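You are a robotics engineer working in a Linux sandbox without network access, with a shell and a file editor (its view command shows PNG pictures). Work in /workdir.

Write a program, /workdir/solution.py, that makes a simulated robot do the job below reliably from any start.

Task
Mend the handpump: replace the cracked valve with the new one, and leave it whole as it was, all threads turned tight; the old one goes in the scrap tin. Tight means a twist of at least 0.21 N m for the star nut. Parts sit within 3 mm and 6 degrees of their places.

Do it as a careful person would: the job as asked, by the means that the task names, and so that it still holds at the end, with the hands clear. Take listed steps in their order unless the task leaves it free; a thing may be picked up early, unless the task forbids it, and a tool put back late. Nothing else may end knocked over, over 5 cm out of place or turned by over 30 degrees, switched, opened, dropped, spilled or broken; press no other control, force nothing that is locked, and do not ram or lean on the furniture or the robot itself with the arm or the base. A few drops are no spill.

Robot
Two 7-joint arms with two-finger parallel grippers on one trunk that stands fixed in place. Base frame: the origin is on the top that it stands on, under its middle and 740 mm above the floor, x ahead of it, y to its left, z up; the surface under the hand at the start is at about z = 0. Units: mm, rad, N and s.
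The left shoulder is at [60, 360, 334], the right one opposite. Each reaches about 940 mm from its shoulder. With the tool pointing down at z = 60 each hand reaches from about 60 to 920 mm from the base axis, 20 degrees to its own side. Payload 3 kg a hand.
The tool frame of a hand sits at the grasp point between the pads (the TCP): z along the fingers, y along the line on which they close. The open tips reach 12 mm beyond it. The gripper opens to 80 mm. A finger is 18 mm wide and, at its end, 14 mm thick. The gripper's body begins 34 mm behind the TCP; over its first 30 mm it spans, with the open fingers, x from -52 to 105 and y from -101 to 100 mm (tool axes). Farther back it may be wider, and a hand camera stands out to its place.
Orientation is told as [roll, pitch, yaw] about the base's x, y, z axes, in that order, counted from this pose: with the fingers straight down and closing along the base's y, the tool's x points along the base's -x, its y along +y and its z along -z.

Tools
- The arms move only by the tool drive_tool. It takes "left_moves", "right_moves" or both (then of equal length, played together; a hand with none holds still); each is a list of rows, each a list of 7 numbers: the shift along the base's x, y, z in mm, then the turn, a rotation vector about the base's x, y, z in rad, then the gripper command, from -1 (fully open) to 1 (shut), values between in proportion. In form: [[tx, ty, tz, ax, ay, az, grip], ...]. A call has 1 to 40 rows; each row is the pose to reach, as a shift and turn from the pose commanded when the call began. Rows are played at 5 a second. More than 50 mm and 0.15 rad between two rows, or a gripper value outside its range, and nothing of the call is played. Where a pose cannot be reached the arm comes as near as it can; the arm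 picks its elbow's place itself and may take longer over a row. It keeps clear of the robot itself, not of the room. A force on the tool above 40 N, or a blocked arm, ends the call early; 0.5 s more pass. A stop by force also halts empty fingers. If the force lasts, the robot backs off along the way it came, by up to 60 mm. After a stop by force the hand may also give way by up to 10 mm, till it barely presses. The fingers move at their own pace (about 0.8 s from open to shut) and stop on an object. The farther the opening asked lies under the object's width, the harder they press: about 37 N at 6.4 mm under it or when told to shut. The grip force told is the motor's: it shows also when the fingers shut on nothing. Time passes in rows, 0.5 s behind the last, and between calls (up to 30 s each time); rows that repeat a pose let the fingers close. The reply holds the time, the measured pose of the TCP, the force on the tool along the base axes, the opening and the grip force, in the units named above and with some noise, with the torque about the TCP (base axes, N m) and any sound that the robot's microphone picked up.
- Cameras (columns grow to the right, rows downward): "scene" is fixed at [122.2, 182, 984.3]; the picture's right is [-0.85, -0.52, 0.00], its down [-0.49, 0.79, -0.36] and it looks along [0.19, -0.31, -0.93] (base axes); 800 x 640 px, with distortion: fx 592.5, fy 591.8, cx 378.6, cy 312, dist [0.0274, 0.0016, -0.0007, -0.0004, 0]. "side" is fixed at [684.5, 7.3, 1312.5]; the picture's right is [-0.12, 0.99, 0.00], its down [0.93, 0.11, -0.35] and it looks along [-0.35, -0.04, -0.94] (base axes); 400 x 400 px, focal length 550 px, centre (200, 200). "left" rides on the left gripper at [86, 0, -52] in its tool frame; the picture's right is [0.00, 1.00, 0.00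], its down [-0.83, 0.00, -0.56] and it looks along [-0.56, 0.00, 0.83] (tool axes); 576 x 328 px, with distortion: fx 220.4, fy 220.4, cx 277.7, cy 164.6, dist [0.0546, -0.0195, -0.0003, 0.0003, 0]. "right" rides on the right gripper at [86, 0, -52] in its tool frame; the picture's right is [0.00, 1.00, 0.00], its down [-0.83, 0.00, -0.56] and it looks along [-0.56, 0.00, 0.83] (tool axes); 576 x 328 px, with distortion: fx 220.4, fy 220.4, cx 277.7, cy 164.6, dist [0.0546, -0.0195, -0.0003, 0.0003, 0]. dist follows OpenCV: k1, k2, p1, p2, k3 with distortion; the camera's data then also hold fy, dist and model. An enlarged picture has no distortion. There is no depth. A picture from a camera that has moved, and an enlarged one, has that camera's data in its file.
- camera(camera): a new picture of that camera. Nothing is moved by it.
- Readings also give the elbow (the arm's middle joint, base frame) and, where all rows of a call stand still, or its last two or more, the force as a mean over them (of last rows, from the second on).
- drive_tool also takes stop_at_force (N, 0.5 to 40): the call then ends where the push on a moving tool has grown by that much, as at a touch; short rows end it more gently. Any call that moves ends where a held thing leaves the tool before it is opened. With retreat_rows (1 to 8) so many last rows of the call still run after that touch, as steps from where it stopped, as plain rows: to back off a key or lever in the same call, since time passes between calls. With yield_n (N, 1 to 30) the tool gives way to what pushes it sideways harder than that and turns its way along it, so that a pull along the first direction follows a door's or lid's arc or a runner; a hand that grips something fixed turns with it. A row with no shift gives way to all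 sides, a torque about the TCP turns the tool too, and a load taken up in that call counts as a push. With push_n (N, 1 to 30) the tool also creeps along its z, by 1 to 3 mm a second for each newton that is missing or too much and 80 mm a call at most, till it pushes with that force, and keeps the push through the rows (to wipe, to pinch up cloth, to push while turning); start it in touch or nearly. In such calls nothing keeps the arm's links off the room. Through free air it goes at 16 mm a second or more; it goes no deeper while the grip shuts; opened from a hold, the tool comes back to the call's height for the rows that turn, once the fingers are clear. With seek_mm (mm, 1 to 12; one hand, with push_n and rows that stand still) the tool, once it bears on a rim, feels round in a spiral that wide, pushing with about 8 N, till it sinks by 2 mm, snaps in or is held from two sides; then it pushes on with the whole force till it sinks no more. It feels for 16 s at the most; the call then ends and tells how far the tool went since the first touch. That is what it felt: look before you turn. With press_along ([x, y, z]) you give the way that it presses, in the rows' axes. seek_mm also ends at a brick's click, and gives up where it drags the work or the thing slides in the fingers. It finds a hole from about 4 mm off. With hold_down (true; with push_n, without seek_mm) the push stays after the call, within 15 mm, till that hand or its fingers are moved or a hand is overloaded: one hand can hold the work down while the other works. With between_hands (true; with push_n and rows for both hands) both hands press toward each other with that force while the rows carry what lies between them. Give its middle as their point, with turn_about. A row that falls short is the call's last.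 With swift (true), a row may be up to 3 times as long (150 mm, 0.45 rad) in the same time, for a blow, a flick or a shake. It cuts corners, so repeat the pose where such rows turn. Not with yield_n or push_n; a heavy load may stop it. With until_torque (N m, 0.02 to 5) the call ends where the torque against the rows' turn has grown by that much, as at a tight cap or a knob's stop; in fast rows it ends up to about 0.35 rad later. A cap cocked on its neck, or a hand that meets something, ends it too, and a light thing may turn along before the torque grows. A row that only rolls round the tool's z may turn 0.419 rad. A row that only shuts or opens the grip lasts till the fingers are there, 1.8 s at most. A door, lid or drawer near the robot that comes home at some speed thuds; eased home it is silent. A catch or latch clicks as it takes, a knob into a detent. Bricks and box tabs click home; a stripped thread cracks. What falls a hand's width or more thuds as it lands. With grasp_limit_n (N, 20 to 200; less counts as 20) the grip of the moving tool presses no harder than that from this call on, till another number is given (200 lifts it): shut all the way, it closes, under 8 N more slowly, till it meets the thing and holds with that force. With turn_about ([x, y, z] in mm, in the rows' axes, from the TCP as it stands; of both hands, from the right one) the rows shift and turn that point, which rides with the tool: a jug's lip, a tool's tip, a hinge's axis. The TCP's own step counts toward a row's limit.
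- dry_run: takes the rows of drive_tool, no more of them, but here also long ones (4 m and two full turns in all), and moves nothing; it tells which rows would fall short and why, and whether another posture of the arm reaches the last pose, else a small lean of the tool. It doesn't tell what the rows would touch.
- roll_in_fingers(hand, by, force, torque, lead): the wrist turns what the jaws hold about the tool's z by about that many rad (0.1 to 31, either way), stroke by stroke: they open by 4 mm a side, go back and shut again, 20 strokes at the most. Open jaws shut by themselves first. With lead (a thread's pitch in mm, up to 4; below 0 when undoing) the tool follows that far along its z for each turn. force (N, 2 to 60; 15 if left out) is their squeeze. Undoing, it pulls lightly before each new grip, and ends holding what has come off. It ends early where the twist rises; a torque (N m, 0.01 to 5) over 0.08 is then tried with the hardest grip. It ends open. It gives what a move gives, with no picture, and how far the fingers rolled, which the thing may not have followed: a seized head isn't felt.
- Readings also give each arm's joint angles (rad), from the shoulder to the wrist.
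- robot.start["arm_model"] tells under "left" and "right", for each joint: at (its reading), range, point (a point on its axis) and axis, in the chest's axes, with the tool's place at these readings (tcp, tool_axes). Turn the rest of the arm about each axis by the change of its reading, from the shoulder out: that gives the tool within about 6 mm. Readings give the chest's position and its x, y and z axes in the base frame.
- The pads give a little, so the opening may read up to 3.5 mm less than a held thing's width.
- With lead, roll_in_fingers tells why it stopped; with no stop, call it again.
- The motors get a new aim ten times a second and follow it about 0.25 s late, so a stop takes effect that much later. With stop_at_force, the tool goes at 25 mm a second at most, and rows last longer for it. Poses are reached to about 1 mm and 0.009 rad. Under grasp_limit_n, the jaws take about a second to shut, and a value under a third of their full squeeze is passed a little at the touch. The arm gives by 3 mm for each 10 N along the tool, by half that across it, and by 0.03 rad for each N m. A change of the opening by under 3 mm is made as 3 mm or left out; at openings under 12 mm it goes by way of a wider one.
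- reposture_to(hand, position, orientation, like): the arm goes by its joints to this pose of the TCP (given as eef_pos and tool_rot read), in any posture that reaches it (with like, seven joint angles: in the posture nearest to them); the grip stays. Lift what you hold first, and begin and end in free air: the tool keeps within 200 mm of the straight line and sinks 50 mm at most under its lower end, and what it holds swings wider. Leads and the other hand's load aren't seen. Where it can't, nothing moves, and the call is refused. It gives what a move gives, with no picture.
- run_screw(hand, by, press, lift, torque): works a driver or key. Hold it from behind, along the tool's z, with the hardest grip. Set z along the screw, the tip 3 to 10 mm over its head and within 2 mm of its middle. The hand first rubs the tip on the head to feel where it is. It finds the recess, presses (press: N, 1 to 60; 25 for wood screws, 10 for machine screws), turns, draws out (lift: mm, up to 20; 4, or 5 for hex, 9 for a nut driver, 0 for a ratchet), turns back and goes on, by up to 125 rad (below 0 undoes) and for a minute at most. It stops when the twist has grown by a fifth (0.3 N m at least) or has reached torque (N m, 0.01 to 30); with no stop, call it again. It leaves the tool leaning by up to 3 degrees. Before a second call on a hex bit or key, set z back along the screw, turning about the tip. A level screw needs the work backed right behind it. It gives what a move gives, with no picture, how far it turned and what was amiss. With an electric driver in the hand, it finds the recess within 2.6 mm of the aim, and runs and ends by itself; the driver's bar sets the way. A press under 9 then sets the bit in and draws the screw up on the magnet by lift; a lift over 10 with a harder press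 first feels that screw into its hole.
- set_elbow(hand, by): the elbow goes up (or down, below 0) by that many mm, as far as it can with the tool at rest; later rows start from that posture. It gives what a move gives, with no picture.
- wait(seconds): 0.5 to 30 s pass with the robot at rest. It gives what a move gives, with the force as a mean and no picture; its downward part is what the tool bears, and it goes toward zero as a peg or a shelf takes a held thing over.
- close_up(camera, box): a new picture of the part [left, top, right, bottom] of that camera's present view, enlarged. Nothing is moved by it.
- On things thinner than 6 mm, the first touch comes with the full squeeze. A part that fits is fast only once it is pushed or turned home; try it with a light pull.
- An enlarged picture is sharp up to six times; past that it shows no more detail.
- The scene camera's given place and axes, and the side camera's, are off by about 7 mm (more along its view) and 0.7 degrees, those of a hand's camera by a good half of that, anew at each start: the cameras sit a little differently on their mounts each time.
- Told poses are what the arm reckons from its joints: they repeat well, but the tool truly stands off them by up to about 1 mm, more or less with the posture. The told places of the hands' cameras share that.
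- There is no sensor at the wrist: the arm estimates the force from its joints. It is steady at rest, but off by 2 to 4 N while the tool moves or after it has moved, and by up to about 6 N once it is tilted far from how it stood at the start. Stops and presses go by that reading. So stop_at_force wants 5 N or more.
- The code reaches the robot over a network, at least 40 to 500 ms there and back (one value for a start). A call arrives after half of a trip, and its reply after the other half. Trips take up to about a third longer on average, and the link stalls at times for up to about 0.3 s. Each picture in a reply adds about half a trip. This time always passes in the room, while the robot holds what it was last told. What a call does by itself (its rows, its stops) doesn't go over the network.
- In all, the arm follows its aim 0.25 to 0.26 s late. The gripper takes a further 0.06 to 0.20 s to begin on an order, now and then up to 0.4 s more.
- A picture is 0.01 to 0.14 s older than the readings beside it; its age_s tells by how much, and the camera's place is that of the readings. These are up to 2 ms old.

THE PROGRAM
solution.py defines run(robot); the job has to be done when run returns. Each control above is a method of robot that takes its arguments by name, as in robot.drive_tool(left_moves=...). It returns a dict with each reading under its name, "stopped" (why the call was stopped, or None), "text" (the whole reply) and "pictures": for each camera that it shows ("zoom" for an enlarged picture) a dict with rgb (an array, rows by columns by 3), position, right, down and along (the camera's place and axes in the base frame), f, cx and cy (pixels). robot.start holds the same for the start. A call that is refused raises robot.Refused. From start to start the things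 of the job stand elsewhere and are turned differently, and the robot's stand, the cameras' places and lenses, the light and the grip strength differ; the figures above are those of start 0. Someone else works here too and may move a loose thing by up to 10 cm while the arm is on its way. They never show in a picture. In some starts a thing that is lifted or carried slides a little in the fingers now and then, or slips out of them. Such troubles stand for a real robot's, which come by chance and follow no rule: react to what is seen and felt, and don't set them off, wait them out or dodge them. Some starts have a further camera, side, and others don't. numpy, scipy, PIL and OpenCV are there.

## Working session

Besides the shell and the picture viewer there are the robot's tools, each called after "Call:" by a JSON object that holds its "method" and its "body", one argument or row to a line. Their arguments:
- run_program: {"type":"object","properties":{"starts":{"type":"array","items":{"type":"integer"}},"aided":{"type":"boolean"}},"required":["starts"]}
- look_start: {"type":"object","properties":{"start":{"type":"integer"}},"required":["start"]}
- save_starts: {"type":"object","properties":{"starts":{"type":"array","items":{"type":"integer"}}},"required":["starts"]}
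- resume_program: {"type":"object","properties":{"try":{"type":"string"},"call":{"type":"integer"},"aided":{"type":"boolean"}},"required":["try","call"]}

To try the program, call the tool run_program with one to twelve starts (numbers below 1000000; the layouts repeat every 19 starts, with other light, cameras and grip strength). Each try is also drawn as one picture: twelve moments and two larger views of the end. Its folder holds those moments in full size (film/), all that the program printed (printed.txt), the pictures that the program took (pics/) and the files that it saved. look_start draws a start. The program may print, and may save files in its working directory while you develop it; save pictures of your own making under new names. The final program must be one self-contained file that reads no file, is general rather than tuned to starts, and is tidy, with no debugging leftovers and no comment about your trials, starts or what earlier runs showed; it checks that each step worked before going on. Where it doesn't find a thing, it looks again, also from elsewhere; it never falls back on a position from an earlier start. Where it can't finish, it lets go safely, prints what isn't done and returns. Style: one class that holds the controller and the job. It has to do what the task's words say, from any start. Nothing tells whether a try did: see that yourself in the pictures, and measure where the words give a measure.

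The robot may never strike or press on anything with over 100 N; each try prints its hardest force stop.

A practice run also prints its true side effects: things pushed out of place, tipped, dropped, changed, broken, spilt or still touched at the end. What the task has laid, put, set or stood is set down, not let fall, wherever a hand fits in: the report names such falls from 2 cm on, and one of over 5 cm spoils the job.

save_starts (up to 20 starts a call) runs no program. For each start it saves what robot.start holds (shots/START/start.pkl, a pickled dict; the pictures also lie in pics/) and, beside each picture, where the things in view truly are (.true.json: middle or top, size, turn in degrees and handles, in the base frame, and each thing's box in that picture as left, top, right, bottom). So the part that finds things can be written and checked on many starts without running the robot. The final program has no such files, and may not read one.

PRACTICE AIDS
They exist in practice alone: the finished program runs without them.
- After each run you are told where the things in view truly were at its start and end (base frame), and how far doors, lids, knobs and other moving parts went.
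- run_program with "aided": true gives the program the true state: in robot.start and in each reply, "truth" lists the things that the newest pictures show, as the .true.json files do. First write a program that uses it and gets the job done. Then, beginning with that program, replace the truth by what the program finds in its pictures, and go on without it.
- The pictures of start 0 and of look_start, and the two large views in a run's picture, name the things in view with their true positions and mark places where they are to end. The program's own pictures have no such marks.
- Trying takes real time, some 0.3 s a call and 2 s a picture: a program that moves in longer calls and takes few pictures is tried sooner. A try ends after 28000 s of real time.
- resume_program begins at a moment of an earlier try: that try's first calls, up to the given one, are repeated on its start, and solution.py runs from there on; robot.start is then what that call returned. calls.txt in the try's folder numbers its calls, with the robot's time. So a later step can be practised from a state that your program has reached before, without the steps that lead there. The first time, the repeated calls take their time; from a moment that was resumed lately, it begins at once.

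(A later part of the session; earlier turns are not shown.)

```bash
cd /workdir; ls; ls dev; wc -l dev/core.py; sed -n 1,420p dev/core.py
```

```text
__pycache__
dev
pics
runs
shots
solution.py
start0
summ.py
c1.py
c2.py
c3.py
cal.py
core.py
core_019.py
core_021.py
data.py
dims.json
dl.py
ds.py
e1.py
e2.py
e3.py
e4.py
e5.py
e6.py
fake.py
geo.py
lg.sh
lib.py
meas.py
mk.sh
mont.py
mounts.pkl
pr.sh
rec.pkl
rec.py
recm.py
s_drop.py
s_probe.py
s_reach.py
s_survey.py
show.py
sm.py
t1.py
t10.py
t11.py
t12.py
t13.py
t14.py
t15.py
t16.py
t17.py
t2.py
t3.py
t4.py
t5.py
t6.py
t7.py
t8.py
t9.py
tail.py
v1.py
1395 dev/core.py
"""Mends the handpump: nuts and barrel off, valves swapped, barrel and nuts back on.

Each thing is a set of convex solids. The hand cameras find it by its colours and then by its
edges, and the same solids keep the hands clear of it. A thing's place is a 4 x 4 frame with its
origin in the middle of its foot. A hand's pose is [x, y, z, yaw, tilt, roll]: yaw and roll give the
line on which the jaws close, and a positive tilt about it leans the wrist toward the hand's camera.
"""
import heapq
import itertools

import cv2
import numpy as np
from scipy.spatial import ConvexHull
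from scipy.spatial.transform import Rotation

rad = np.radians
SIDE = {"right": -1, "left": 1}
DOWN = np.diag([-1.0, 1.0, -1.0])
UP = np.eye(6)[2]
PAD = np.array([0.0, 0.0, 5.5])     # the point of the pads that is put on a part's axis
CAMERA = np.array([[0, -0.8269, -0.5624, 86.4], [1, 0, 0, 0], [0, -0.5624, 0.8269, -52], [0, 0, 0, 1]])  # in the tool
IN_REACH = "every row is in reach"
FAR = 60.0                          # distances are not measured beyond this
GREEN, RED, ORANGE, BROWN, GREY, BORE = range(1, 7)
WORKSPACE = (330, 0, 70), (400, 580, 90)    # its middle and half its size
LOOKOUTS = (380, 300, 90), (330, 210, 40), (420, 400, 20), (420, 230, 130)
STANDBYS = (440, 500, 60), (480, 460, 30), (500, 400, 45)

STUD_Y = 72.0                       # the pump's measures, in the frame of its base
SEAT_Z, BARREL_Z, NUT_Z = 50.0, 54.0, 64.0
THREAD, PITCH = 7.7, 1.25           # a nut's travel from tight to free, and per turn
TIN_FLOOR = 4.0
NUT_TILT = rad(25)                  # keeps the hand off the barrel
STROKE = rad(45)
STROKES = int(THREAD / PITCH * 2 * np.pi / STROKE)
TIGHT = 0.21                        # N m
TWIST_ERROR = 0.12                  # N m, of a reading


# ---------------------------------------------------------------- geometry

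def turn(yaw, tilt=0.0, roll=0.0):
    (c, ct, cr), (s, st, sr) = np.cos([yaw, tilt, roll]), np.sin([yaw, tilt, roll])
    return np.array([[c, -s * cr, s * sr], [s, c * cr, -c * sr], [0, sr, cr]]) @ [[ct, 0, -st], [0, 1, 0], [st, 0, ct]]


def frame(point, rot=np.eye(3)):
    at = np.eye(4)
    at[:3, :3], at[:3, 3] = rot, point[:3]
    return at


def put(at, points):
    return np.asarray(points, float) @ at[:3, :3].T + at[:3, 3]


def nudge(at, step, pivot):
    """The frame shifted by step[:3] and turned about the pivot by step[3:]."""
    rot = cv2.Rodrigues(np.array(step[3:], float))[0]
    return frame(pivot + step[:3] + rot @ (at[:3, 3] - pivot), rot @ at[:3, :3])


def wrap(angle):
    return (angle + np.pi) % (2 * np.pi) - np.pi


def heading(at):
    return np.arctan2(at[1, 0], at[0, 0])


def slant(at):
    return np.arccos(np.clip(at[2, 2], -1, 1))


def tool_frame(pose):
    return frame(pose, turn(*pose[3:]) @ DOWN)


def backed(pose, length):
    """The pose drawn back along the fingers."""
    return pose + [*length * turn(*pose[3:])[:, 2], 0, 0, 0]


def pad_pose(point, yaw, tilt, roll=0.0):
    return backed(np.array([*point, yaw, tilt, roll]), PAD[2])


def high_pose(hand, ahead, aside, yaw):
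    return np.array([ahead, aside * SIDE[hand], 345, -SIDE[hand] * rad(yaw), 0, 0])


def trace(poses, step, swing):
    """Poses along the straight legs between the given ones, without the first."""
    path = []
    for a, b in zip(poses, poses[1:]):
        n = int(max(np.linalg.norm(b[:3] - a[:3]) / step, (np.hypot(*(b - a)[3:5]) + abs(b[5] - a[5])) / swing)) + 1
        path += [a + (b - a) * k / n for k in range(1, n + 1)]
    return path


def detours(start, goal):
    """Ways between two poses, short and low ones first: straight, over the top, or round by the table's middle."""
    top, ways = max(start[2], goal[2]), [[goal]]
    for z in [(start[2] + goal[2]) / 2 - 1, top] + [z for z in (90, 130, 180, 240, 300, 360) if z > top + 20]:
        a, b = start + UP * (z - start[2]), goal + UP * (z - goal[2])
        vias = [np.array([x, *via[1:]]) for x in (270, 360) for via in ((a + b) / 2, (a + 5 * b) / 6, a)]
        if z < top:
            ways += [[via, goal] for via in vias]
        else:
            ways += [[a + (b - a) * share, goal] for share in (0.2, 0.4, 0.6, 0.8)]
            ways += [[a, b, goal]] + [[a, via, b, goal] for via in vias]
    return sorted(ways, key=lambda way: np.linalg.norm(np.diff([start, *way], axis=0)[:, :3] * [1, 1, 1.5], axis=1).sum())


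def cheapest(options, extra):
    """Gives (cost, ...) options by rising cost, adding an extra cost that is worked out only when it matters."""
    waiting = []
    for rank, (cost, *rest) in enumerate(sorted(options, key=lambda option: option[0]) + [(np.inf,)]):
        while waiting and waiting[0][0] <= cost:
            total, _, option = heapq.heappop(waiting)
            yield total, *option
        if cost == np.inf:
            return
        cost += extra(*rest)
        if cost < np.inf:
            heapq.heappush(waiting, (cost, rank, rest))


# ---------------------------------------------------------------- shapes

def ring(radius, z, x=0.0, y=0.0, n=24):
    a = np.arange(n) * 2 * np.pi / n
    return np.stack([x + radius * np.cos(a), y + radius * np.sin(a), np.full(n, float(z))], 1)


def hoop(radius, x, z, lean):
    return ring(radius, 0, n=12) @ turn(0, -rad(lean)).T + [x, 0, z]


def lens(wide, tip, z):
    return np.vstack([ring(wide, z), ring(tip, z, y=STUD_Y), ring(tip, z, y=-STUD_Y)])


def box(low, high):
    return np.array(list(itertools.product(*zip(low, high))), float)


def solid(colour, *points):
    points = np.vstack(points)
    hull = ConvexHull(points)
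    return {"colour": colour, "points": points[hull.vertices], "low": points.min(0), "high": points.max(0),
            "planes": np.unique(hull.equations.round(4), axis=0)}


def depth_outside(piece, points):
    return (points @ piece["planes"][:, :3].T + piece["planes"][:, 3]).max(1)


def shape(solids, marks=(), grips=()):
    """marks: closed curves that show as edges; grips: (height on the axis, width)."""
    points = np.vstack([piece["points"] for piece in solids])
    return {"solids": solids, "marks": list(marks), "grips": grips, "points": points,
            "middle": (points.min(0) + points.max(0)) / 2, "size": np.ptp(points, axis=0).max() / 2}


def skin(model, step):
    """Points on the surface, about a step apart."""
    found = []
    for piece in model["solids"]:
        grid = np.array(list(itertools.product(*[np.linspace(a, b, int((b - a) / step) + 2)
                                                 for a, b in zip(piece["low"], piece["high"])])))
        found += [piece["points"], grid[np.abs(depth_outside(piece, grid) + step / 2) < step / 2 + 0.1]]
    found = np.vstack(found)
    return found[np.unique((found / 5).round(), axis=0, return_index=True)[1]]


def joined(members):
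    return shape([solid(p["colour"], p["points"] + shift) for model, shift in members for p in model["solids"]],
                 [mark + shift for model, shift in members for mark in model["marks"]])


def valve(disc, knob):
    return shape([solid(disc, ring(32, 0, n=36), ring(32, 3.2, n=36)),
                  solid(knob, ring(9.9, 3.2), ring(10.5, 19.5), ring(9.7, 21))],
                 [ring(9.7, 21)], [(14.5, 22), (1.6, 64)])


def fingers(gap):
    half = gap / 2
    pad = np.array([[9, half + y, z] for y, z in ((-0.3, -5.6), (9.3, -5.6), (9.3, 9.4), (-0.3, 9.4))])
    tip = box((-9, half - 0.3, -5.6), (9, half + 14.2, 9.4))
    stem = np.vstack([box((-10, half + 7, -7), (10, half + 17, -6.5)), box((-12, half + 8, -45), (12, half + 32, -26))])
    return shape([solid(0, p * [1, s, 1]) for p in (tip, stem) for s in (1, -1)], [pad, pad * [1, -1, 1]])


NUT = shape([solid(RED, ring(15.4, 3.8), ring(15.4, 14.7), ring(14.6, 16)), solid(RED, ring(8.5, 0), ring(8.5, 4.5))],
            [ring(14.6, 16), ring(4.3, 16), ring(4.3, 0)], [(12, 31)])
BARREL = shape([solid(GREEN, lens(42.8, 16.7, 0), lens(43.4, 17.3, 1.6), lens(43.4, 17.3, 7), lens(42, 16, 10)),
                solid(GREEN, ring(28, 5, n=36), ring(28.3, 135, n=36)),
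                solid(GREEN, hoop(10.8, -20, 92, 90), hoop(10.8, -57, 92, 90)),
                solid(GREEN, hoop(10.8, -57, 92, 90), hoop(10.8, -67, 86.7, 45), hoop(10.8, -75.3, 66, 0)),
                solid(GREEN, box((20, -9, 101), (45, 9, 135))),
                solid(BORE, ring(28.3, 135, n=36), ring(28.3, 135.1, n=36)), solid(BORE, ring(22.5, 0), ring(22.5, 0.1))],
               [ring(22.5, 135, n=36), ring(4.2, 10, y=STUD_Y), ring(4.2, 10, y=-STUD_Y)],
               [(106, 57), (121, 57), (127, 57), (68, 57), (54, 57), (38, 57)])
BARREL_RESTS = {0: [0], 28: range(0, 360, 60), 60: [-21, 21], 88: [-159, 159], 112: [-117, -58, 58, 117], 180: [0]}  # tilt: spins
BASE = shape([solid(GREEN, box((-74.5, -58.8, 0), (54.5, 58.8, 6.6))), solid(GREEN, ring(30, 3), ring(30, 42)),
              solid(GREEN, lens(43.2, 17, 40.6), lens(43.2, 17, 49.2)),
              solid(ORANGE, hoop(10.8, 25, 24, 90), hoop(10.8, 74, 24, 90)),
              *[solid(0, ring(4, 49, y=y, n=8), ring(3.5, 77, y=y, n=8)) for y in (STUD_Y, -STUD_Y)]],
             [ring(37.1, 52.6, n=36)])
SHAPES = {
    "left nut": NUT, "right nut": NUT, "barrel": BARREL, "base": BASE,
    "old valve": valve(BROWN, GREEN), "new valve": valve(ORANGE, ORANGE),
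    "pump": joined([(BASE, [0, 0, 0]), (BARREL, [0, 0, BARREL_Z]), *[(NUT, [0, y, NUT_Z]) for y in (STUD_Y, -STUD_Y)]]),
    "tin": shape([solid(0, box(low, high)) for low, high in (
        ((-65, -50, 0), (65, 50, 2)), ((-65, -50, 0), (-62, 50, 30)), ((62, -50, 0), (65, 50, 30)),
        ((-65, -50, 0), (65, -47, 30)), ((-65, 47, 0), (65, 50, 30)))]),
    "leaflet": shape([solid(GREY, box((0, -210, 0), (3, 210, 297)) @ turn(0, -rad(27)).T + [0, 0, 1.4]),
                      solid(0, box((10, -160, 0), (193, 160, 1)), box((105, -160, 200), (110, 160, 201)))]),
    "robot": shape([solid(0, ring(52, 0), ring(52, 1000)), solid(0, box((-65, -30, 80), (85, 30, 135))),
                    *[solid(0, box((-94, y - 95, 0), (132, y + 95, 60))) for y in (-360, 360)],
                    *[solid(0, ring(72, 0, 60, y), ring(72, 420, 60, y)) for y in (-360, 360)]])}
LOOKS = dict(SHAPES, tin=shape([solid(GREY, [[0, 0, 0]], *[ring(8, 30, x, y) for x in (-56.5, 56.5) for y in (-41.5, 41.5)])]))
LOOSE = ("barrel", "old valve", "new valve", "left nut", "right nut")
SKINS = {name: skin(SHAPES[name], 11) for name in LOOSE}
PALM = skin(shape([solid(0, box((-21, -102, -60), (21, 102, -34)), box((-32, -102, -100), (32, 102, -70))),
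                   solid(0, box((-52, -18, -82), (-28, 18, -46))),
                   solid(0, box((72, -14, -86), (92, 14, -51)), box((92, -14, -86), (107, 14, -66))),
                   solid(0, box((-48, -128, -155), (15, -45, -108))),
                   solid(0, ring(46, -106), ring(54, -260))]), 17)
FINGER = np.vstack([box((-9, 0, z), (9, 14, z + 6)) for z in (-6, 6)] + [box((-10, 9, -34), (10, 28, -20)), [[0, 0, 12]]])


def finger_points(gap):
    one = FINGER + [0, gap / 2, 0]
    return np.vstack([one, one * [1, -1, 1]])


def distance(points, things):
    """The least distance from the points to the (shape, frame) pairs."""
    least = FAR
    for model, at in things:
        local = (points - at[:3, 3]) @ at[:3, :3]
        low, high = local.min(0) - least, local.max(0) + least
        for piece in model["solids"]:
            if (piece["low"] < high).all() and (piece["high"] > low).all():
                margin = max(least, 0)
                near = local[((local > piece["low"] - margin) & (local < piece["high"] + margin)).all(1)]
                least = min(least, depth_outside(piece, near).min(initial=FAR))
    return least


def middle(model, at):
    return put(at, model["middle"])


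def lowest(model, at):
    return (model["points"] @ at[2, :3]).min() + at[2, 3]


def clear_gap(name, width):
    """The opening that lets go of a part."""
    return min(80, width + (23 if name == "barrel" else 12))


def upright_tilt(held):
    """The hand's tilt at which the held part is upright."""
    return np.arctan2(-held[0, 2], -held[2, 2])


def holding_pose(model, held, point, *angles):
    """The hand's pose that sets the held part down on the point."""
    at = tool_frame([0, 0, 0, *angles]) @ held
    foot = at[:2, 3] if slant(at) < 0.4 else middle(model, at)[:2]
    return np.array([*(point - np.array([*foot, lowest(model, at)])), *angles])


def gripped(pose, at, height):
    """A part's frame in the tool once the jaws have centred and squared it."""
    held = np.linalg.inv(tool_frame(pose)) @ at
    point, axis = put(held, [0, 0, height]), held[:3, 2]
    return nudge(held, np.array([0, -point[1], 0, *np.cross(axis, axis * [1, 0, 1])]), point)


def jaw_lines(at):
    """(yaw, roll) of lines across a part's axis, among them its own y axis and the level one."""
    spins = np.arange(24) * np.pi / 12
    if slant(at) > 0:
        spins = np.append(spins + np.arctan2(-at[2, 1], at[2, 0]) % (np.pi / 12), [0, np.pi])
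    lines = np.outer(np.sin(spins), at[:3, 0]) + np.outer(np.cos(spins), at[:3, 1])
    return [(np.arctan2(-x, y) + turns, np.arcsin(z)) for x, y, z in lines if abs(z) < 0.72
            for turns in (-2 * np.pi, 0, 2 * np.pi)]


# ---------------------------------------------------------------- pictures

def read_picture(picture):
    """A picture without its distortion, as Lab colours and as tone (log R/G, log B/G, log G)."""
    f, centre, rgb = picture["f"], np.array([picture["cx"], picture["cy"]]), picture["rgb"]
    if np.any(picture.get("dist", 0)):
        given, plain = (np.array([[f, 0, centre[0]], [0, fy, centre[1]], [0, 0, 1]]) for fy in (picture["fy"], f))
        maps = cv2.initUndistortRectifyMap(given, np.array(picture["dist"], float), None, plain, rgb.shape[1::-1], cv2.CV_32FC1)
        rgb = cv2.remap(rgb, *maps, cv2.INTER_LINEAR, borderMode=cv2.BORDER_REPLICATE)
    rgb = rgb.astype(np.float32)
    red, green, blue = np.log(cv2.GaussianBlur(rgb, (0, 0), 0.8) + 4).transpose(2, 0, 1)
    return {"told": frame(picture["position"], np.array([picture[axis] for axis in ("right", "down", "along")], float).T),
            "f": f, "centre": centre, "tone": np.dstack([red - green, blue - green, green]),
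            "lab": cv2.GaussianBlur(cv2.cvtColor(rgb / 255, cv2.COLOR_RGB2Lab), (0, 0), 0.8)}


def project(view, points):
    seen = (points - view["eye"][:3, 3]) @ view["eye"][:3, :3]
    return seen[..., :2] / np.maximum(seen[..., 2:], 8) * view["f"] + view["centre"]


def scale_at(view, point):
    """Pixels per mm."""
    return view["f"] / max(30, (point - view["eye"][:3, 3]) @ view["eye"][:3, 2])


def sample(image, pixels, outside=0):
    pixels = pixels.astype(np.float32)
    return cv2.remap(image, pixels[..., 0], pixels[..., 1], cv2.INTER_LINEAR, borderValue=(outside,) * 3)


def fill(image, pixels, value):
    cv2.fillConvexPoly(image, cv2.convexHull((pixels * 8).astype(np.int32)), value, shift=3)


def colour_evidence(tone):
    """For each colour from -1 (surely not) to 1; tone is counted from the table's. Black may be the barrel's bore."""
    u, v, light = tone.transpose(2, 0, 1)
    red = (u + 0.6 * v - 0.3) / 0.08
    return np.clip([0 * u, np.maximum((-0.2 - u) / 0.06, np.minimum(0, (-2.2 - light) / 0.3)), red,
                    np.minimum((u - v - 0.38) / 0.1, -red),
                    np.min([(-0.95 - light) / 0.2, u / 0.05, -red, (v + 0.3) / 0.1], 0),
                    np.minimum((v - u - 0.11) / 0.05, (u + 0.25) / 0.06), np.maximum(0, (-1.5 - light) / 0.3)], -1, 1)


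def cover(view, points, size):
    """The pixels that a convex solid covers, also where it reaches behind the camera."""
    mask, depth = np.zeros(size[::-1], np.uint8), (points - view["eye"][:3, 3]) @ view["eye"][:3, 2] - 8
    front, back = depth > 0, depth <= 0
    if front.any():
        share = depth[front, None] / (depth[front, None] - depth[back])
        cuts = points[front, None] + (points[back] - points[front, None]) * share[..., None]
        fill(mask, project(view, np.vstack([points[front], cuts.reshape(-1, 3)])).clip(-4000, 4000), 1)
    return cv2.dilate(mask, np.ones((3, 3))) > 0


def weigh(view, model, others, shrink, away=np.inf):
    """A smaller copy of the view with the evidence for a shape that is about so far from the camera.

    Things of the same colour give no evidence for it, and things in front of it little against it.
    """
    size = (round(view["tone"].shape[1] / shrink), round(view["tone"].shape[0] / shrink))
    small = dict(view, f=view["f"] / shrink, centre=(view["centre"] + 0.5) / shrink - 0.5)
    evidence = colour_evidence(cv2.resize(view["tone"], size, interpolation=cv2.INTER_AREA))
    for other, at in others:
        for piece in other["solids"]:
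            mask = cover(small, put(at, piece["points"]), size)
            if depth_outside(piece, put(np.linalg.inv(at), view["eye"][None, :3, 3]))[0] < away - model["size"] / 2:
                evidence[:, mask] = np.maximum(evidence[:, mask], 0 if other is view["fingers"] else -0.2)
            for colour in [piece["colour"]] if 0 < piece["colour"] < GREY else range(GREEN, BORE):
                evidence[colour][mask] = np.minimum(evidence[colour][mask], 0.15)
    if model is SHAPES["leaflet"]:
        evidence[GREY] = np.maximum(evidence[GREY], evidence[GREEN])
    return dict(small, evidence=evidence)


def overlap(model, at, view):
    """The evidence inside a shape's outline less that just outside it; and how far that inside agrees (-1 to 1)."""
    pieces = [(put(at, piece["points"]), piece["colour"]) for piece in model["solids"] if piece["colour"]]
    pieces.sort(key=lambda p: -np.sum((p[0].mean(0) - view["eye"][:3, 3]) ** 2))
    pixels = [project(view, points) for points, _ in pieces]
    size, every = view["evidence"].shape[:0:-1], np.vstack(pixels)
    low, high = np.clip(every.min(0) - 5, 0, size).astype(int), np.clip(every.max(0) + 7, 0, size).astype(int)
    if (high <= low).any():
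        return 0.0, 0.0
    label = np.zeros((high - low)[::-1], np.uint8)
    for outline, (_, colour) in zip(pixels, pieces):
        fill(label, outline - low, colour)
    window = view["evidence"][:, low[1]:high[1], low[0]:high[0]]
    inside = np.take_along_axis(window, label[None], 0)
    border = (cv2.dilate(label, np.ones((11, 11))) > 0) & (cv2.dilate(label, np.ones((5, 5))) == 0)
    total = float(inside.sum() - 2 * (window[model["solids"][0]["colour"]][border] - 0.15).clip(0).sum())
    return total, total / (np.abs(inside).sum() + 10)


def peaks(model, views, height, count):
    """The places at that height where the views agree best on the shape's colours."""
    grid = np.mgrid[-40:660:5, -560:561:5, height:height + 1].reshape(3, 140, -1).transpose(1, 2, 0)
    colours = list({piece["colour"] for piece in model["solids"]} - {BORE})
    heat = sum(sample(view["evidence"][colours].max(0), project(view, grid)) for view in views)
    blur = model["size"] / 10
    heat = cv2.GaussianBlur(heat, (0, 0), blur) - cv2.GaussianBlur(heat, (0, 0), 2 * blur)
    top = (heat == cv2.dilate(heat, np.ones((9, 9)))) & (heat > 0.02)
    return list(grid[top][np.argsort(-heat[top])[:count]])


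def attitudes(model, point, loose):
    """Frames of a shape with its middle at the point, in all the ways that it may stand, lean or lie."""
    headings = np.arange(18) * np.pi / 9
    if not loose:
        rots = [turn(yaw) for yaw in headings]
    elif model is BARREL:
        rots = [turn(yaw, rad(tilt)) @ turn(rad(spin)) for yaw in headings for tilt, spins in BARREL_RESTS.items() for spin in spins]
    else:
        rots = [turn(0), turn(0, np.pi)] + [turn(yaw, rad(tilt)) for yaw in headings for tilt in (25, 58, 90, 140)]
    return [frame(point - rot @ model["middle"], rot) for rot in rots]


def grounded(model, at, moves):
    """The frame raised out of the table; or set on it, if the moves keep its height."""
    height = lowest(model, at)
    return frame(at[:3, 3] - [0, 0, min(height, 0) if moves[:, 2].any() else height], at[:3, :3])


def climb(score, at, moves, pivot, tries, rng):
```

```bash
cd /workdir; sed -n 420,880p dev/core.py
```

```text
def climb(score, at, moves, pivot, tries, rng):
    """A random search with shrinking steps for the frame with the best score."""
    best, at = score(at)
    for size in np.geomspace(1, 0.06, tries):
        step = size * (rng.normal(size=len(moves)) * (rng.random(len(moves)) < 0.55)) @ moves
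        value, trial = score(nudge(at, step, put(at, pivot)))
        if value > best:
            best, at = value, trial
    return best, at


def hidden(points, eye, things):
    covered = np.zeros(len(points), bool)
    for model, at in things:
        local, source = put(np.linalg.inv(at), points), put(np.linalg.inv(at), eye)
        for piece in model["solids"]:
            normals, offsets = piece["planes"][:, :3], piece["planes"][:, 3] + 0.25
            a, b = local @ normals.T + offsets, normals @ source + offsets
            share = a / np.where(a == b, 1e-9, a - b)
            covered |= np.where(a > b, share, 0).max(1).clip(0) < np.where(a <= b, share, 1).min(1).clip(max=1)
    return covered


def edge_points(model, at, view, blockers):
    """Points (in the shape's frame) on its visible outlines and marks, and the normals in the picture."""
    curves = [piece["points"][cv2.convexHull(project(view, put(at, piece["points"])).astype(np.float32),
                                             returnPoints=False).ravel()] for piece in model["solids"]] + model["marks"]
    a, b = np.vstack(curves), np.vstack([np.roll(curve, -1, 0) for curve in curves])
    along = project(view, put(at, b)) - project(view, put(at, a))
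    length = np.linalg.norm(along, axis=1).clip(1e-6, 1500)
    ends = np.cumsum(length)
    spots = np.arange(1, ends[-1], np.clip(ends[-1] / 300, 2, 8))
    k = np.searchsorted(ends, spots)
    points = b[k] + (a[k] - b[k]) * ((ends[k] - spots) / length[k])[:, None]
    normals = along[k, ::-1] * [-1, 1] / np.linalg.norm(along[k], axis=1, keepdims=True).clip(1e-6)
    pixels = project(view, put(at, points))
    keep = ((pixels > 12) & (pixels < np.array(view["lab"].shape[1::-1]) - 12)).all(1)
    keep[keep] = ~hidden(put(at, points[keep]), view["eye"][:3, 3], [(model, at)] + blockers)
    return points[keep], normals[keep]


def nearest_edges(view, pixels, normals, reach):
    """How far along each normal the likeliest edge lies, and how clear it is (0 to 1)."""
    steps = np.arange(-int(reach) - 3, int(reach) + 4.0)
    lines = pixels[:, None] + steps[:, None] * normals[:, None]
    profile = sum(sample(view["lab"], lines + side * normals[:, None, ::-1] * [-1, 1]) for side in (-2, 0, 2)) / 3
    slope = np.linalg.norm((profile[:, 2:] - profile[:, :-2]) * [0.6, 1, 1], axis=2)
    before, here, after, steps = slope[:, :-2], slope[:, 1:-1], slope[:, 2:], steps[2:-2]
    strength = here * (here >= before) * (here >= after)
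    best = np.arange(len(pixels)), (np.sqrt(strength) * np.exp(-0.5 * (steps / reach) ** 2)).argmax(1)
    bend = np.minimum(before[best] - 2 * here[best] + after[best], -1e-6)
    return steps[best[1]] + np.clip(0.5 * (before[best] - after[best]) / bend, -0.5, 0.5), np.clip(strength[best] / 6, 0, 1)


def fit_edges(place, count, reaches):
    """Fits unknowns of unit spread to edges. place(x) lists (shape, frame, view, blockers).

    Returns the unknowns and the share of the outlines that lies on edges in the pictures.
    """
    x, share = np.zeros(count), 0.0
    for reach in reaches:
        found, limits, weights, hits = {}, [], [], []
        for k, (model, at, view, blockers) in enumerate(place(x)):
            points, normals = edge_points(model, at, view, blockers)
            if len(points) >= 8:
                pixels, scale = project(view, put(at, points)), scale_at(view, put(at, points).mean(0))
                error = 0.5 + 0.25 * scale
                shift, clear = nearest_edges(view, pixels, normals, max(2, reach * scale))
                found[k] = points, normals / error, pixels + normals * shift[:, None]
                weights.append(clear * min(1, 40 / len(points)))
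                limits.append(np.full(len(points), max(1, 0.3 * reach * scale / error)))
                hits.append((np.abs(shift) < 1.6 * error) * np.minimum(1, 1.6 * clear))
        if not found:
            return x, 0.0
        weights, limits, share = np.concatenate(weights), np.concatenate(limits), np.concatenate(hits).mean()

        def misses(unknowns):
            return np.concatenate([((project(view, put(at, found[k][0])) - found[k][2]) * found[k][1]).sum(1)
                                   for k, (_, at, view, _) in enumerate(place(unknowns)) if k in found])
        miss, step = misses(x), np.zeros(count)
        slope = np.stack([(misses(x + 0.01 * unit) - miss) / 0.01 for unit in np.eye(count)], 1)
        for k in range(6):
            weight = weights / (1 + ((miss + slope @ step) / (limits * max(1, 3 - k))) ** 2)
            step = -np.linalg.solve(slope.T @ (slope * weight[:, None]) + np.eye(count), slope.T @ (weight * miss) + x)
        x = x + step
    return x, share


def standing(shift, spin=0.0):
    """Moves of a thing that keeps its height and stays upright."""
    return np.diag([shift, shift, 0, 0, 0, spin])[[0, 1, 5]]


def tumbling(shift, spin):
    return np.diag([shift] * 3 + [spin] * 3)


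# ---------------------------------------------------------------- the controller and the job

class Mender:
    def __init__(self, robot):
        self.robot, self.now = robot, robot.start
        self.rng = np.random.default_rng(0)
        self.where = {"robot": np.eye(4)}               # the frames of the things that stand
        self.load = {}                                  # hand: (name, frame in the tool, width)
        self.mount = {hand: CAMERA for hand in SIDE}    # how each camera truly sits in its tool
        self.shift = {hand: np.zeros(3) for hand in SIDE}   # makes both arms agree on the pump's place
        self.bias = {hand: np.zeros(3) for hand in SIDE}    # makes a tool's readings agree with its camera's
        self.table_tone, self.overview = {}, []
        self.threaded = {hand + " nut" for hand in SIDE}
        self.refusals = {}
        self.pose = {hand: np.zeros(6) for hand in SIDE}
        self.aim, self.opening = {}, {hand: self.gap(hand) for hand in SIDE}
        for hand in SIDE:
            self.take_reading(hand)

    # ------------------------------------------------------------ moving

    def gap(self, hand):
        return self.now[hand + "_finger_gap"]

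    def tool(self, hand):
        return frame(self.now[hand + "_eef_pos"] + self.bias[hand] + self.shift[hand],
                     Rotation.from_euler("xyz", self.now[hand + "_tool_rot"]).as_matrix() @ DOWN)

    def take_reading(self, hand, at=None):
        """Counts further moves from the measured pose."""
        at, yaw = self.tool(hand) if at is None else at, self.pose[hand][3]
        yaw += wrap(np.arctan2(-at[0, 1], at[1, 1]) - yaw)
        tilt, roll = np.arctan2(-at[2, 0], -at[2, 2]), np.arcsin(at[2, 1])
        self.aim[hand], self.pose[hand] = at, np.array([*at[:3, 3], yaw, tilt, roll])

    def rows(self, hand, steps):
        aim = self.aim[hand]
        return [[*map(float, pose[:3] - aim[:3, 3]),
                 *map(float, Rotation.from_matrix(tool_frame(pose)[:3, :3] @ aim[:3, :3].T).as_rotvec()),
                 float(np.clip(1 - gap / 40, -1, 1))] for pose, gap in steps]

    def play(self, hand, steps, **options):
        """Plays (pose, opening) steps; False if they were stopped. Raises if the load is lost."""
        while steps:
            count = 1
            while count < min(40, len(steps)) and abs(steps[count][0][3] - self.pose[hand][3]) < 2.6:
                count += 1
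            self.now = self.robot.drive_tool(**{hand + "_moves": self.rows(hand, steps[:count])}, **options)
            (pose, self.opening[hand]), steps = steps[count - 1], steps[count:]
            self.aim[hand], self.pose[hand] = tool_frame(pose), pose.copy()
            stopped = self.now["stopped"]
            if stopped:
                self.take_reading(hand)
            if hand in self.load and (self.gap(hand) < self.load[hand][2] - 8 or "left the tool" in (stopped or "")):
                raise RuntimeError("the %s has left the fingers" % self.load.pop(hand)[0])
            if stopped:
                return False
        return True

    def move(self, hand, *poses, gap=None, step=40.0, rest=0, **options):
        path = trace([self.pose[hand], *poses], step, 0.135) + [poses[-1]] * rest
        return self.play(hand, [(pose, self.opening[hand] if gap is None else gap) for pose in path], **options)

    def grip(self, hand, gap):
        self.play(hand, [(self.pose[hand], gap)] * 2)
        return self.gap(hand)

    def touch_down(self, hand, pose):
        """Lowers the load until it bears; returns how far above the pose that is."""
        if self.move(hand, pose + 5 * UP, step=4, stop_at_force=12):
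            self.move(hand, pose - 12 * UP, step=1.3, stop_at_force=8)
        self.take_reading(hand)
        return self.pose[hand][2] - pose[2]

    # ------------------------------------------------------------ planning

    def things(self, *skip):
        return [(SHAPES[name], at) for name, at in self.where.items() if name not in skip]

    def room(self, poses, points, things=None):
        """The least distance of points that ride with the tool from the things and the table."""
        points = np.vstack([put(tool_frame(pose), points) for pose in poses])
        return min(points[:, 2].min(), distance(points, self.things() if things is None else things))

    def strain(self, hand, pose):
        """How awkward a pose is for the arm; infinite where it is out of the question."""
        wrist = backed(pose, 207)[:3]
        reach = wrist - [60, 360 * SIDE[hand], 334]
        span = np.linalg.norm(reach)
        twist = abs(pose[3] - np.arctan2(reach[1], reach[0]) + SIDE[hand] * np.pi / 4)
        if not 225 < span < 800 or twist > 2.5:
            return np.inf
        outward = (pose[:2] - wrist[:2]) @ reach[:2] / np.linalg.norm(reach[:2]) / 207
        cramped = max(0, 410 - span, 280 - np.hypot(wrist[0] - 60, wrist[1] + 360 * SIDE[hand]), 190 - np.hypot(*wrist[:2]))
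        return (cramped / 30 + max(0, span - 600) / 100 + 2 * max(0, twist - 1.3) + 0.2 * twist
                + 2 * abs(pose[4]) + 3 * abs(pose[5]) + 8 * max(0, outward - 0.15))

    def crowding(self, pose, gap, things):
        """How tightly the hand sits among things at a pose, behind it and above it; infinite if it touches."""
        poses = [pose, pose + 25 * UP, pose + 60 * UP] + [backed(pose, length) for length in (20, 45, 70, 95)]
        if self.room(poses, finger_points(gap), things) < 1.5:
            return np.inf
        room = self.room(poses, PALM, things)
        return max(0, 25 - room) / 5 if room > 4 else np.inf

    def dry_run(self, hand, poses):
        steps = [(pose, self.opening[hand]) for pose in trace([self.pose[hand], *poses], 400, 1.5)]
        return self.robot.dry_run(**{hand + "_moves": self.rows(hand, steps)})["text"]

    def route(self, hand, goal, then=()):
        """Corners of a clear way to the goal, from where the arm can go on to the further poses."""
        points = np.vstack([PALM, finger_points(self.gap(hand))])
        if hand in self.load:
            points = np.vstack([points, put(self.load[hand][1], SKINS[self.load[hand][0]])])
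        start = max((self.pose[hand] + rise * UP for rise in range(0, 70, 8)),
                    key=lambda pose: min(12, self.room([pose], points)))
        ends = max(1, min(self.room([start], points), self.room([goal], points)) - 1.5)
        ways, refusals = [[start, *way] for way in detours(start, goal)], 0
        for need in sorted({min(ends, 20), min(ends, 6)}, reverse=True):
            for way in list(ways):
                path = trace(way, 20, 0.15)
                if all(self.room(path[k:k + 3], points) >= need for k in range(0, len(path), 3)):
                    verdict = self.dry_run(hand, way + list(then))
                    if IN_REACH in verdict:
                        return way
                    ways, refusals = [other for other in ways if other is not way], refusals + 1
                    if refusals >= 10 or "no clear posture" in verdict:
                        return None
        return None

    def travel(self, hand, goal, way=None):
        way = way or self.route(hand, goal)
        if way is None:
            raise RuntimeError("the %s hand has no clear way" % hand)
        if not self.move(hand, *way, step=25 if hand in self.load else 40):
            raise RuntimeError("the %s hand was stopped on its way" % hand)
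        if np.linalg.norm(self.tool(hand)[:3, 3] - goal[:3]) > 1.5:
            self.take_reading(hand)
            self.move(hand, goal, step=15)
            if np.linalg.norm(self.tool(hand)[:3, 3] - goal[:3]) > 5:
                self.take_reading(hand)
                raise RuntimeError("the %s hand fell short" % hand)

    def go(self, hand, goal):
        """Travels to the goal if there is a way to it."""
        if np.abs((self.pose[hand] - goal) * [1, 1, 1, 100, 100, 100]).max() < 3:
            return True
        way = self.route(hand, goal)
        if way:
            self.travel(hand, goal, way)
        return bool(way)

    def stand_by(self, hand):
        return any(self.go(hand, high_pose(hand, *post)) for post in STANDBYS)

    def make_way_for(self, hand):
        self.stand_by("left" if hand == "right" else "right")

    # ------------------------------------------------------------ seeing

    def view(self, hand, point=None, radius=0.0):
        """A picture of a hand's camera: whole, or enlarged about a point (None if that is out of view)."""
        if point is None:
            view = read_picture(self.robot.camera(camera=hand)["pictures"][hand])
        else:
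            whole = dict(next(view for view in self.overview if view["hand"] == hand), eye=self.tool(hand) @ self.mount[hand])
            pixel, size = project(whole, point), np.array(whole["lab"].shape[1::-1])
            if (pixel < 0).any() or (pixel > size).any():
                return None
            half = np.clip(radius * scale_at(whole, point), 28, size[1] / 2 - 4) * size / size[1]
            pixel = np.clip(pixel, half, size - half)
            part = [int(k) for k in (*(pixel - half), *(pixel + half))]
            view = read_picture(self.robot.close_up(camera=hand, box=part)["pictures"]["zoom"])
        tool = frame(self.shift[hand]) @ view["told"] @ np.linalg.inv(CAMERA)
        self.bias[hand] += tool[:3, 3] - self.tool(hand)[:3, 3]
        self.take_reading(hand, tool)
        table = self.table_tone.setdefault(hand, np.median(view["tone"][15:150, 200:380].reshape(-1, 3), axis=0))
        return dict(view, hand=hand, tool=tool, eye=tool @ self.mount[hand], tone=view["tone"] - table,
                    fingers=fingers(self.gap(hand)), load=self.load.get(hand))

    def blockers(self, name, view):
        """The (shape, frame) pairs that may hide a thing in a view; the fingers come last."""
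        load = [(SHAPES[load[0]], view["tool"] @ load[1]) for load in [view["load"]] if load and load[0] != name]
        return self.things(name) + load + [(view["fingers"], view["tool"])]

    def close_views(self, hand, name, at):
        view = self.view(hand, middle(SHAPES[name], at), SHAPES[name]["size"] * 1.15 + 14)
        return [view] if view else []

    def calibrate(self, hand, views, pump=None):
        """Finds how a camera sits on its hand, from the pads and from the pump; returns the pump's frame."""
        spread, moves = np.array([3, 3, 7, 0.005, 0.005, 0.005]), np.diag([4, 4, 1, 0, 0, 0.03])[[0, 1, 2, 5]]

        def unpack(x, error):
            return CAMERA @ nudge(error, x[:6] * spread, np.zeros(3)), pump is not None and nudge(pump, x[6:] @ moves, pump[:3, 3])

        def place(x, error):
            mount, at = unpack(x, error)
            items = []
            for view in views:
                view, grip = dict(view, eye=view["tool"] @ mount), view["fingers"]
                items.append((dict(grip, solids=grip["solids"][:2]), view["tool"], view, []))
                if pump is not None:
                    items.append((SHAPES["pump"], at, view, [(grip, view["tool"])] + self.things("base", "robot", *LOOSE)))
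            return items
        starts, reaches = [np.linalg.inv(CAMERA) @ self.mount[hand]], (5, 4, 3, 2, 1.5, 1, 1)
        if pump is None:
            guesses = itertools.product(range(-6, 7, 2), range(-6, 7, 3), range(-10, 11, 5))
            starts, reaches = [frame(guess) for guess in guesses], (2, 2, 1.5, 1, 1)
        fits = [(fit_edges(lambda x: place(x, error), 10, reaches), error) for error in starts]
        (x, share), error = max(fits, key=lambda fit: fit[0][1])
        if share < 0.35:
            raise RuntimeError("the %s camera's pictures do not fit the pads and the pump" % hand)
        self.mount[hand], at = unpack(x, error)
        for view in views:
            view["eye"] = view["tool"] @ self.mount[hand]
        return at

    def match(self, name, views, seeds, moves, keep=1, tries=120, pivot=None, settle=False):
        """The best few frames of a thing by colour: (evidence, share of the outline that agrees, frame)."""
        model, point = LOOKS[name], middle(SHAPES[name], seeds[0])
        views = [weigh(view, model, self.blockers(name, view), max(1, scale_at(view, point) * model["size"] / 36),
                       np.linalg.norm(point - view["eye"][:3, 3])) for view in views]
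        areas = [(scale_at(view, point) * model["size"]) ** 2 for view in views]

        def score(at):
            at = grounded(model, at, moves) if settle else at
            value = sum(overlap(model, at, view)[0] / area for view, area in zip(views, areas))
            return value - (self.misfit(name, at) / 15 if settle and name in LOOSE else 0), at
        pivot = model["middle"] if pivot is None else pivot
        ranked = sorted(map(score, seeds), key=lambda pair: -pair[0])
        ranked = [climb(score, at, moves, pivot, tries // 3, self.rng) for _, at in ranked[:4 * keep]]
        ranked = [climb(score, at, moves / 2, pivot, tries, self.rng) for _, at in sorted(ranked, key=lambda pair: -pair[0])[:keep]]
        return sorted([(value, max(overlap(model, at, view)[1] for view in views), at)
                       for value, at in ranked], key=lambda item: -item[0])

    def misfit(self, name, at):
        """How far a part that stood so would float in the air or lie within other things."""
        apart = distance(put(at, SKINS[name][::2]), self.things(name))
        return max(0, -apart - 2, min(apart - 3, lowest(SHAPES[name], at) - 1))

    def refine(self, name, views, at, moves, pivot=None):
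        """The frame of a thing by its edges, and the share of them that the pictures bear out."""
        model = LOOKS[name]
        pivot, views = put(at, model["middle"] if pivot is None else pivot), [(view, self.blockers(name, view)) for view in views]
        x, share = fit_edges(lambda x: [(model, nudge(at, x @ moves, pivot), *view) for view in views], len(moves), (3, 2, 1.5, 1, 1))
        return nudge(at, x @ moves, pivot), share

    def levelled(self, name, at):
        """The frame stood quite upright, and on the table, where it is so within the pictures' error."""
        model = SHAPES[name]
        if slant(at) * model["size"] < 2.5:
            at = frame(middle(model, at) - turn(heading(at)) @ model["middle"], turn(heading(at)))
            at[2, 3] *= at[2, 3] > 2.5
        return at

    def confirm(self, name, views):
        """Looks for a thing close to its known place and notes where it is; False if it is not there."""
        at, size = self.where[name], SHAPES[name]["size"]
        if not views:
            return False
        level = slant(at) < 1e-3 and min(abs(at[2, 3]), abs(at[2, 3] - SEAT_Z)) < 1e-3
        spin = 2 / size * (name in ("barrel", "tin"))
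        _, agree, matched = self.match(name, views, [at], standing(4, spin) if level else tumbling(1.5, 1 / size))[0]
        moves = standing(3, spin) if level else tumbling(2, 1.5 / size)
        at, share = max((self.refine(name, views, start, moves) for start in (at, matched)), key=lambda fit: fit[1])
        if agree < 0.2 and name != "tin" or share < 0.4:
            return False
        self.where[name] = self.levelled(name, at)
        return True

    def rough_places(self, name, views):
        """The frames in which whole pictures may show a thing, the likeliest first."""
        model, loose = LOOKS[name], name in LOOSE
        moves = tumbling(model["size"] / 5, 0.25) if loose else standing(model["size"] / 4, 0.2)
        if name == "leaflet":
            groups = [[frame([x, y, 0], turn(yaw)) for x in range(300, 650, 50) for y in range(-400, 401, 50)]
                      for yaw in (-0.5, 0, 0.5)]
        else:
            weighed = [weigh(view, model, self.blockers(name, view), 1) for view in views]
            groups = [attitudes(model, point, loose) for rise in (0, 50)[:1 + loose]
                      for point in peaks(model, weighed, int(model["middle"][2]) + rise, 4)]
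        found, places = [self.match(name, views, seeds, moves, 4 if name == "barrel" else 1, settle=True)[0] for seeds in groups], []
        for _, agree, at in sorted(found, key=lambda item: -item[0]):
            point = middle(model, at)
            if (agree > 0.2 and (np.abs(point - WORKSPACE[0]) < WORKSPACE[1]).all()
                    and all(np.linalg.norm(point - middle(model, other)) > model["size"] for other in places)):
                places.append(at)
        return places

    def exact_place(self, name, views, rough):
        """The frame of a thing from enlarged pictures, and the share of its edges that they bear out."""
        model, size, loose = LOOKS[name], SHAPES[name]["size"], name in LOOSE
        moves = tumbling(size / 7, 0.2) if loose else standing(size / 7, 0.15)
        found = [(-np.inf, 0, rough)]
        for _ in range(2):
            best = max(found, key=lambda item: item[0])[2]
            seeds = attitudes(model, middle(model, best), loose)
            found += self.match(name, views, [best] + seeds, moves, keep=3, tries=40 * len(moves), settle=True)
        best = max(found, key=lambda item: item[0])[2]
        if loose:
            for side in (1, -1):
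                flat = [at for at in seeds if side * at[2, 2] > 0.99]
                found += self.match(name, views, flat, moves[[0, 1, 2, 5]], settle=True)
        if name == "barrel":
            for spin in range(45, 360, 45):
                found += self.match(name, views, [best @ frame(np.zeros(3), turn(rad(spin)))], moves / 2, settle=True)
        top = max(value for value, *_ in found)
        moves = tumbling(3, 2 / size) if loose else standing(4, 0.05)
        fits = [(*self.refine(name, views, at, moves), value / max(top, 0.01)) for value, _, at in found[1:]]
        at, share, _ = max(fits, key=lambda fit: fit[1] + fit[2] + 0.04 * (slant(fit[0]) < 0.1))
        return self.levelled(name, at), share

    def lookouts(self):
        """Gives the hands' pictures from where they are, then moves the free ones from one high pose to the next."""
        yield [self.view(hand) for hand in SIDE]
        for post in LOOKOUTS:
            hands = [hand for hand in SIDE if hand not in self.load
                     and np.abs(self.pose[hand] - high_pose(hand, *post)).max() > 3 and self.go(hand, high_pose(hand, *post))]
            if hands:
                yield [self.view(hand) for hand in hands]

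    def find(self, *names):
        """Looks for things all over the table, from further places till each is well seen."""
        whole, close, doubtful = [], {name: [] for name in names}, {}
        for views in self.lookouts():
            whole = whole[-2:] + views
            for name in (name for name in names if name not in self.where):
                fits = []
                for rough in self.rough_places(name, whole)[:3]:
                    at, share = self.inspect(name, rough, [view["hand"] for view in views], close[name])
                    if share > (0.68 if name in LOOSE else 0.3):
                        self.where[name] = at
                        break
                    if share > 0.45:
                        fits.append((share, at))
                if fits:
                    doubtful[name] = max(fits, key=lambda fit: fit[0])[1]
            if all(name in self.where for name in names):
                return
        self.where = {**doubtful, **self.where}
        for name in names:
            if name not in self.where and name != "leaflet":
                raise RuntimeError("the %s cannot be found" % name)

    def inspect(self, name, rough, hands, close):
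        """Adds enlarged pictures of a rough place to the close ones; returns the frame in them and its share."""
        if name == "leaflet":
            return rough, 1.0
        close += [view for hand in hands for view in self.close_views(hand, name, rough)]
        clear = {tuple(view["told"][:3, 3].round(-1)): view for view in close if self.shows(view, name, rough)}
        if not clear:
            return rough, 0.0
        at, share = self.exact_place(name, list(clear.values())[-4:], rough)
        return at, share if len(clear) > 1 or slant(at) == at[2, 3] == 0 else min(share, 0.5)

    def shows(self, view, name, at):
        """Whether a good part of a thing is within the view and not behind others."""
        points = put(at, SHAPES[name]["points"][::3])
        pixels = project(view, points)
        inside = ((pixels > 0) & (pixels < view["lab"].shape[1::-1])).all(1)
        return np.mean(inside & ~hidden(points, view["eye"][:3, 3], self.blockers(name, view))) > 0.4

    def survey(self):
```

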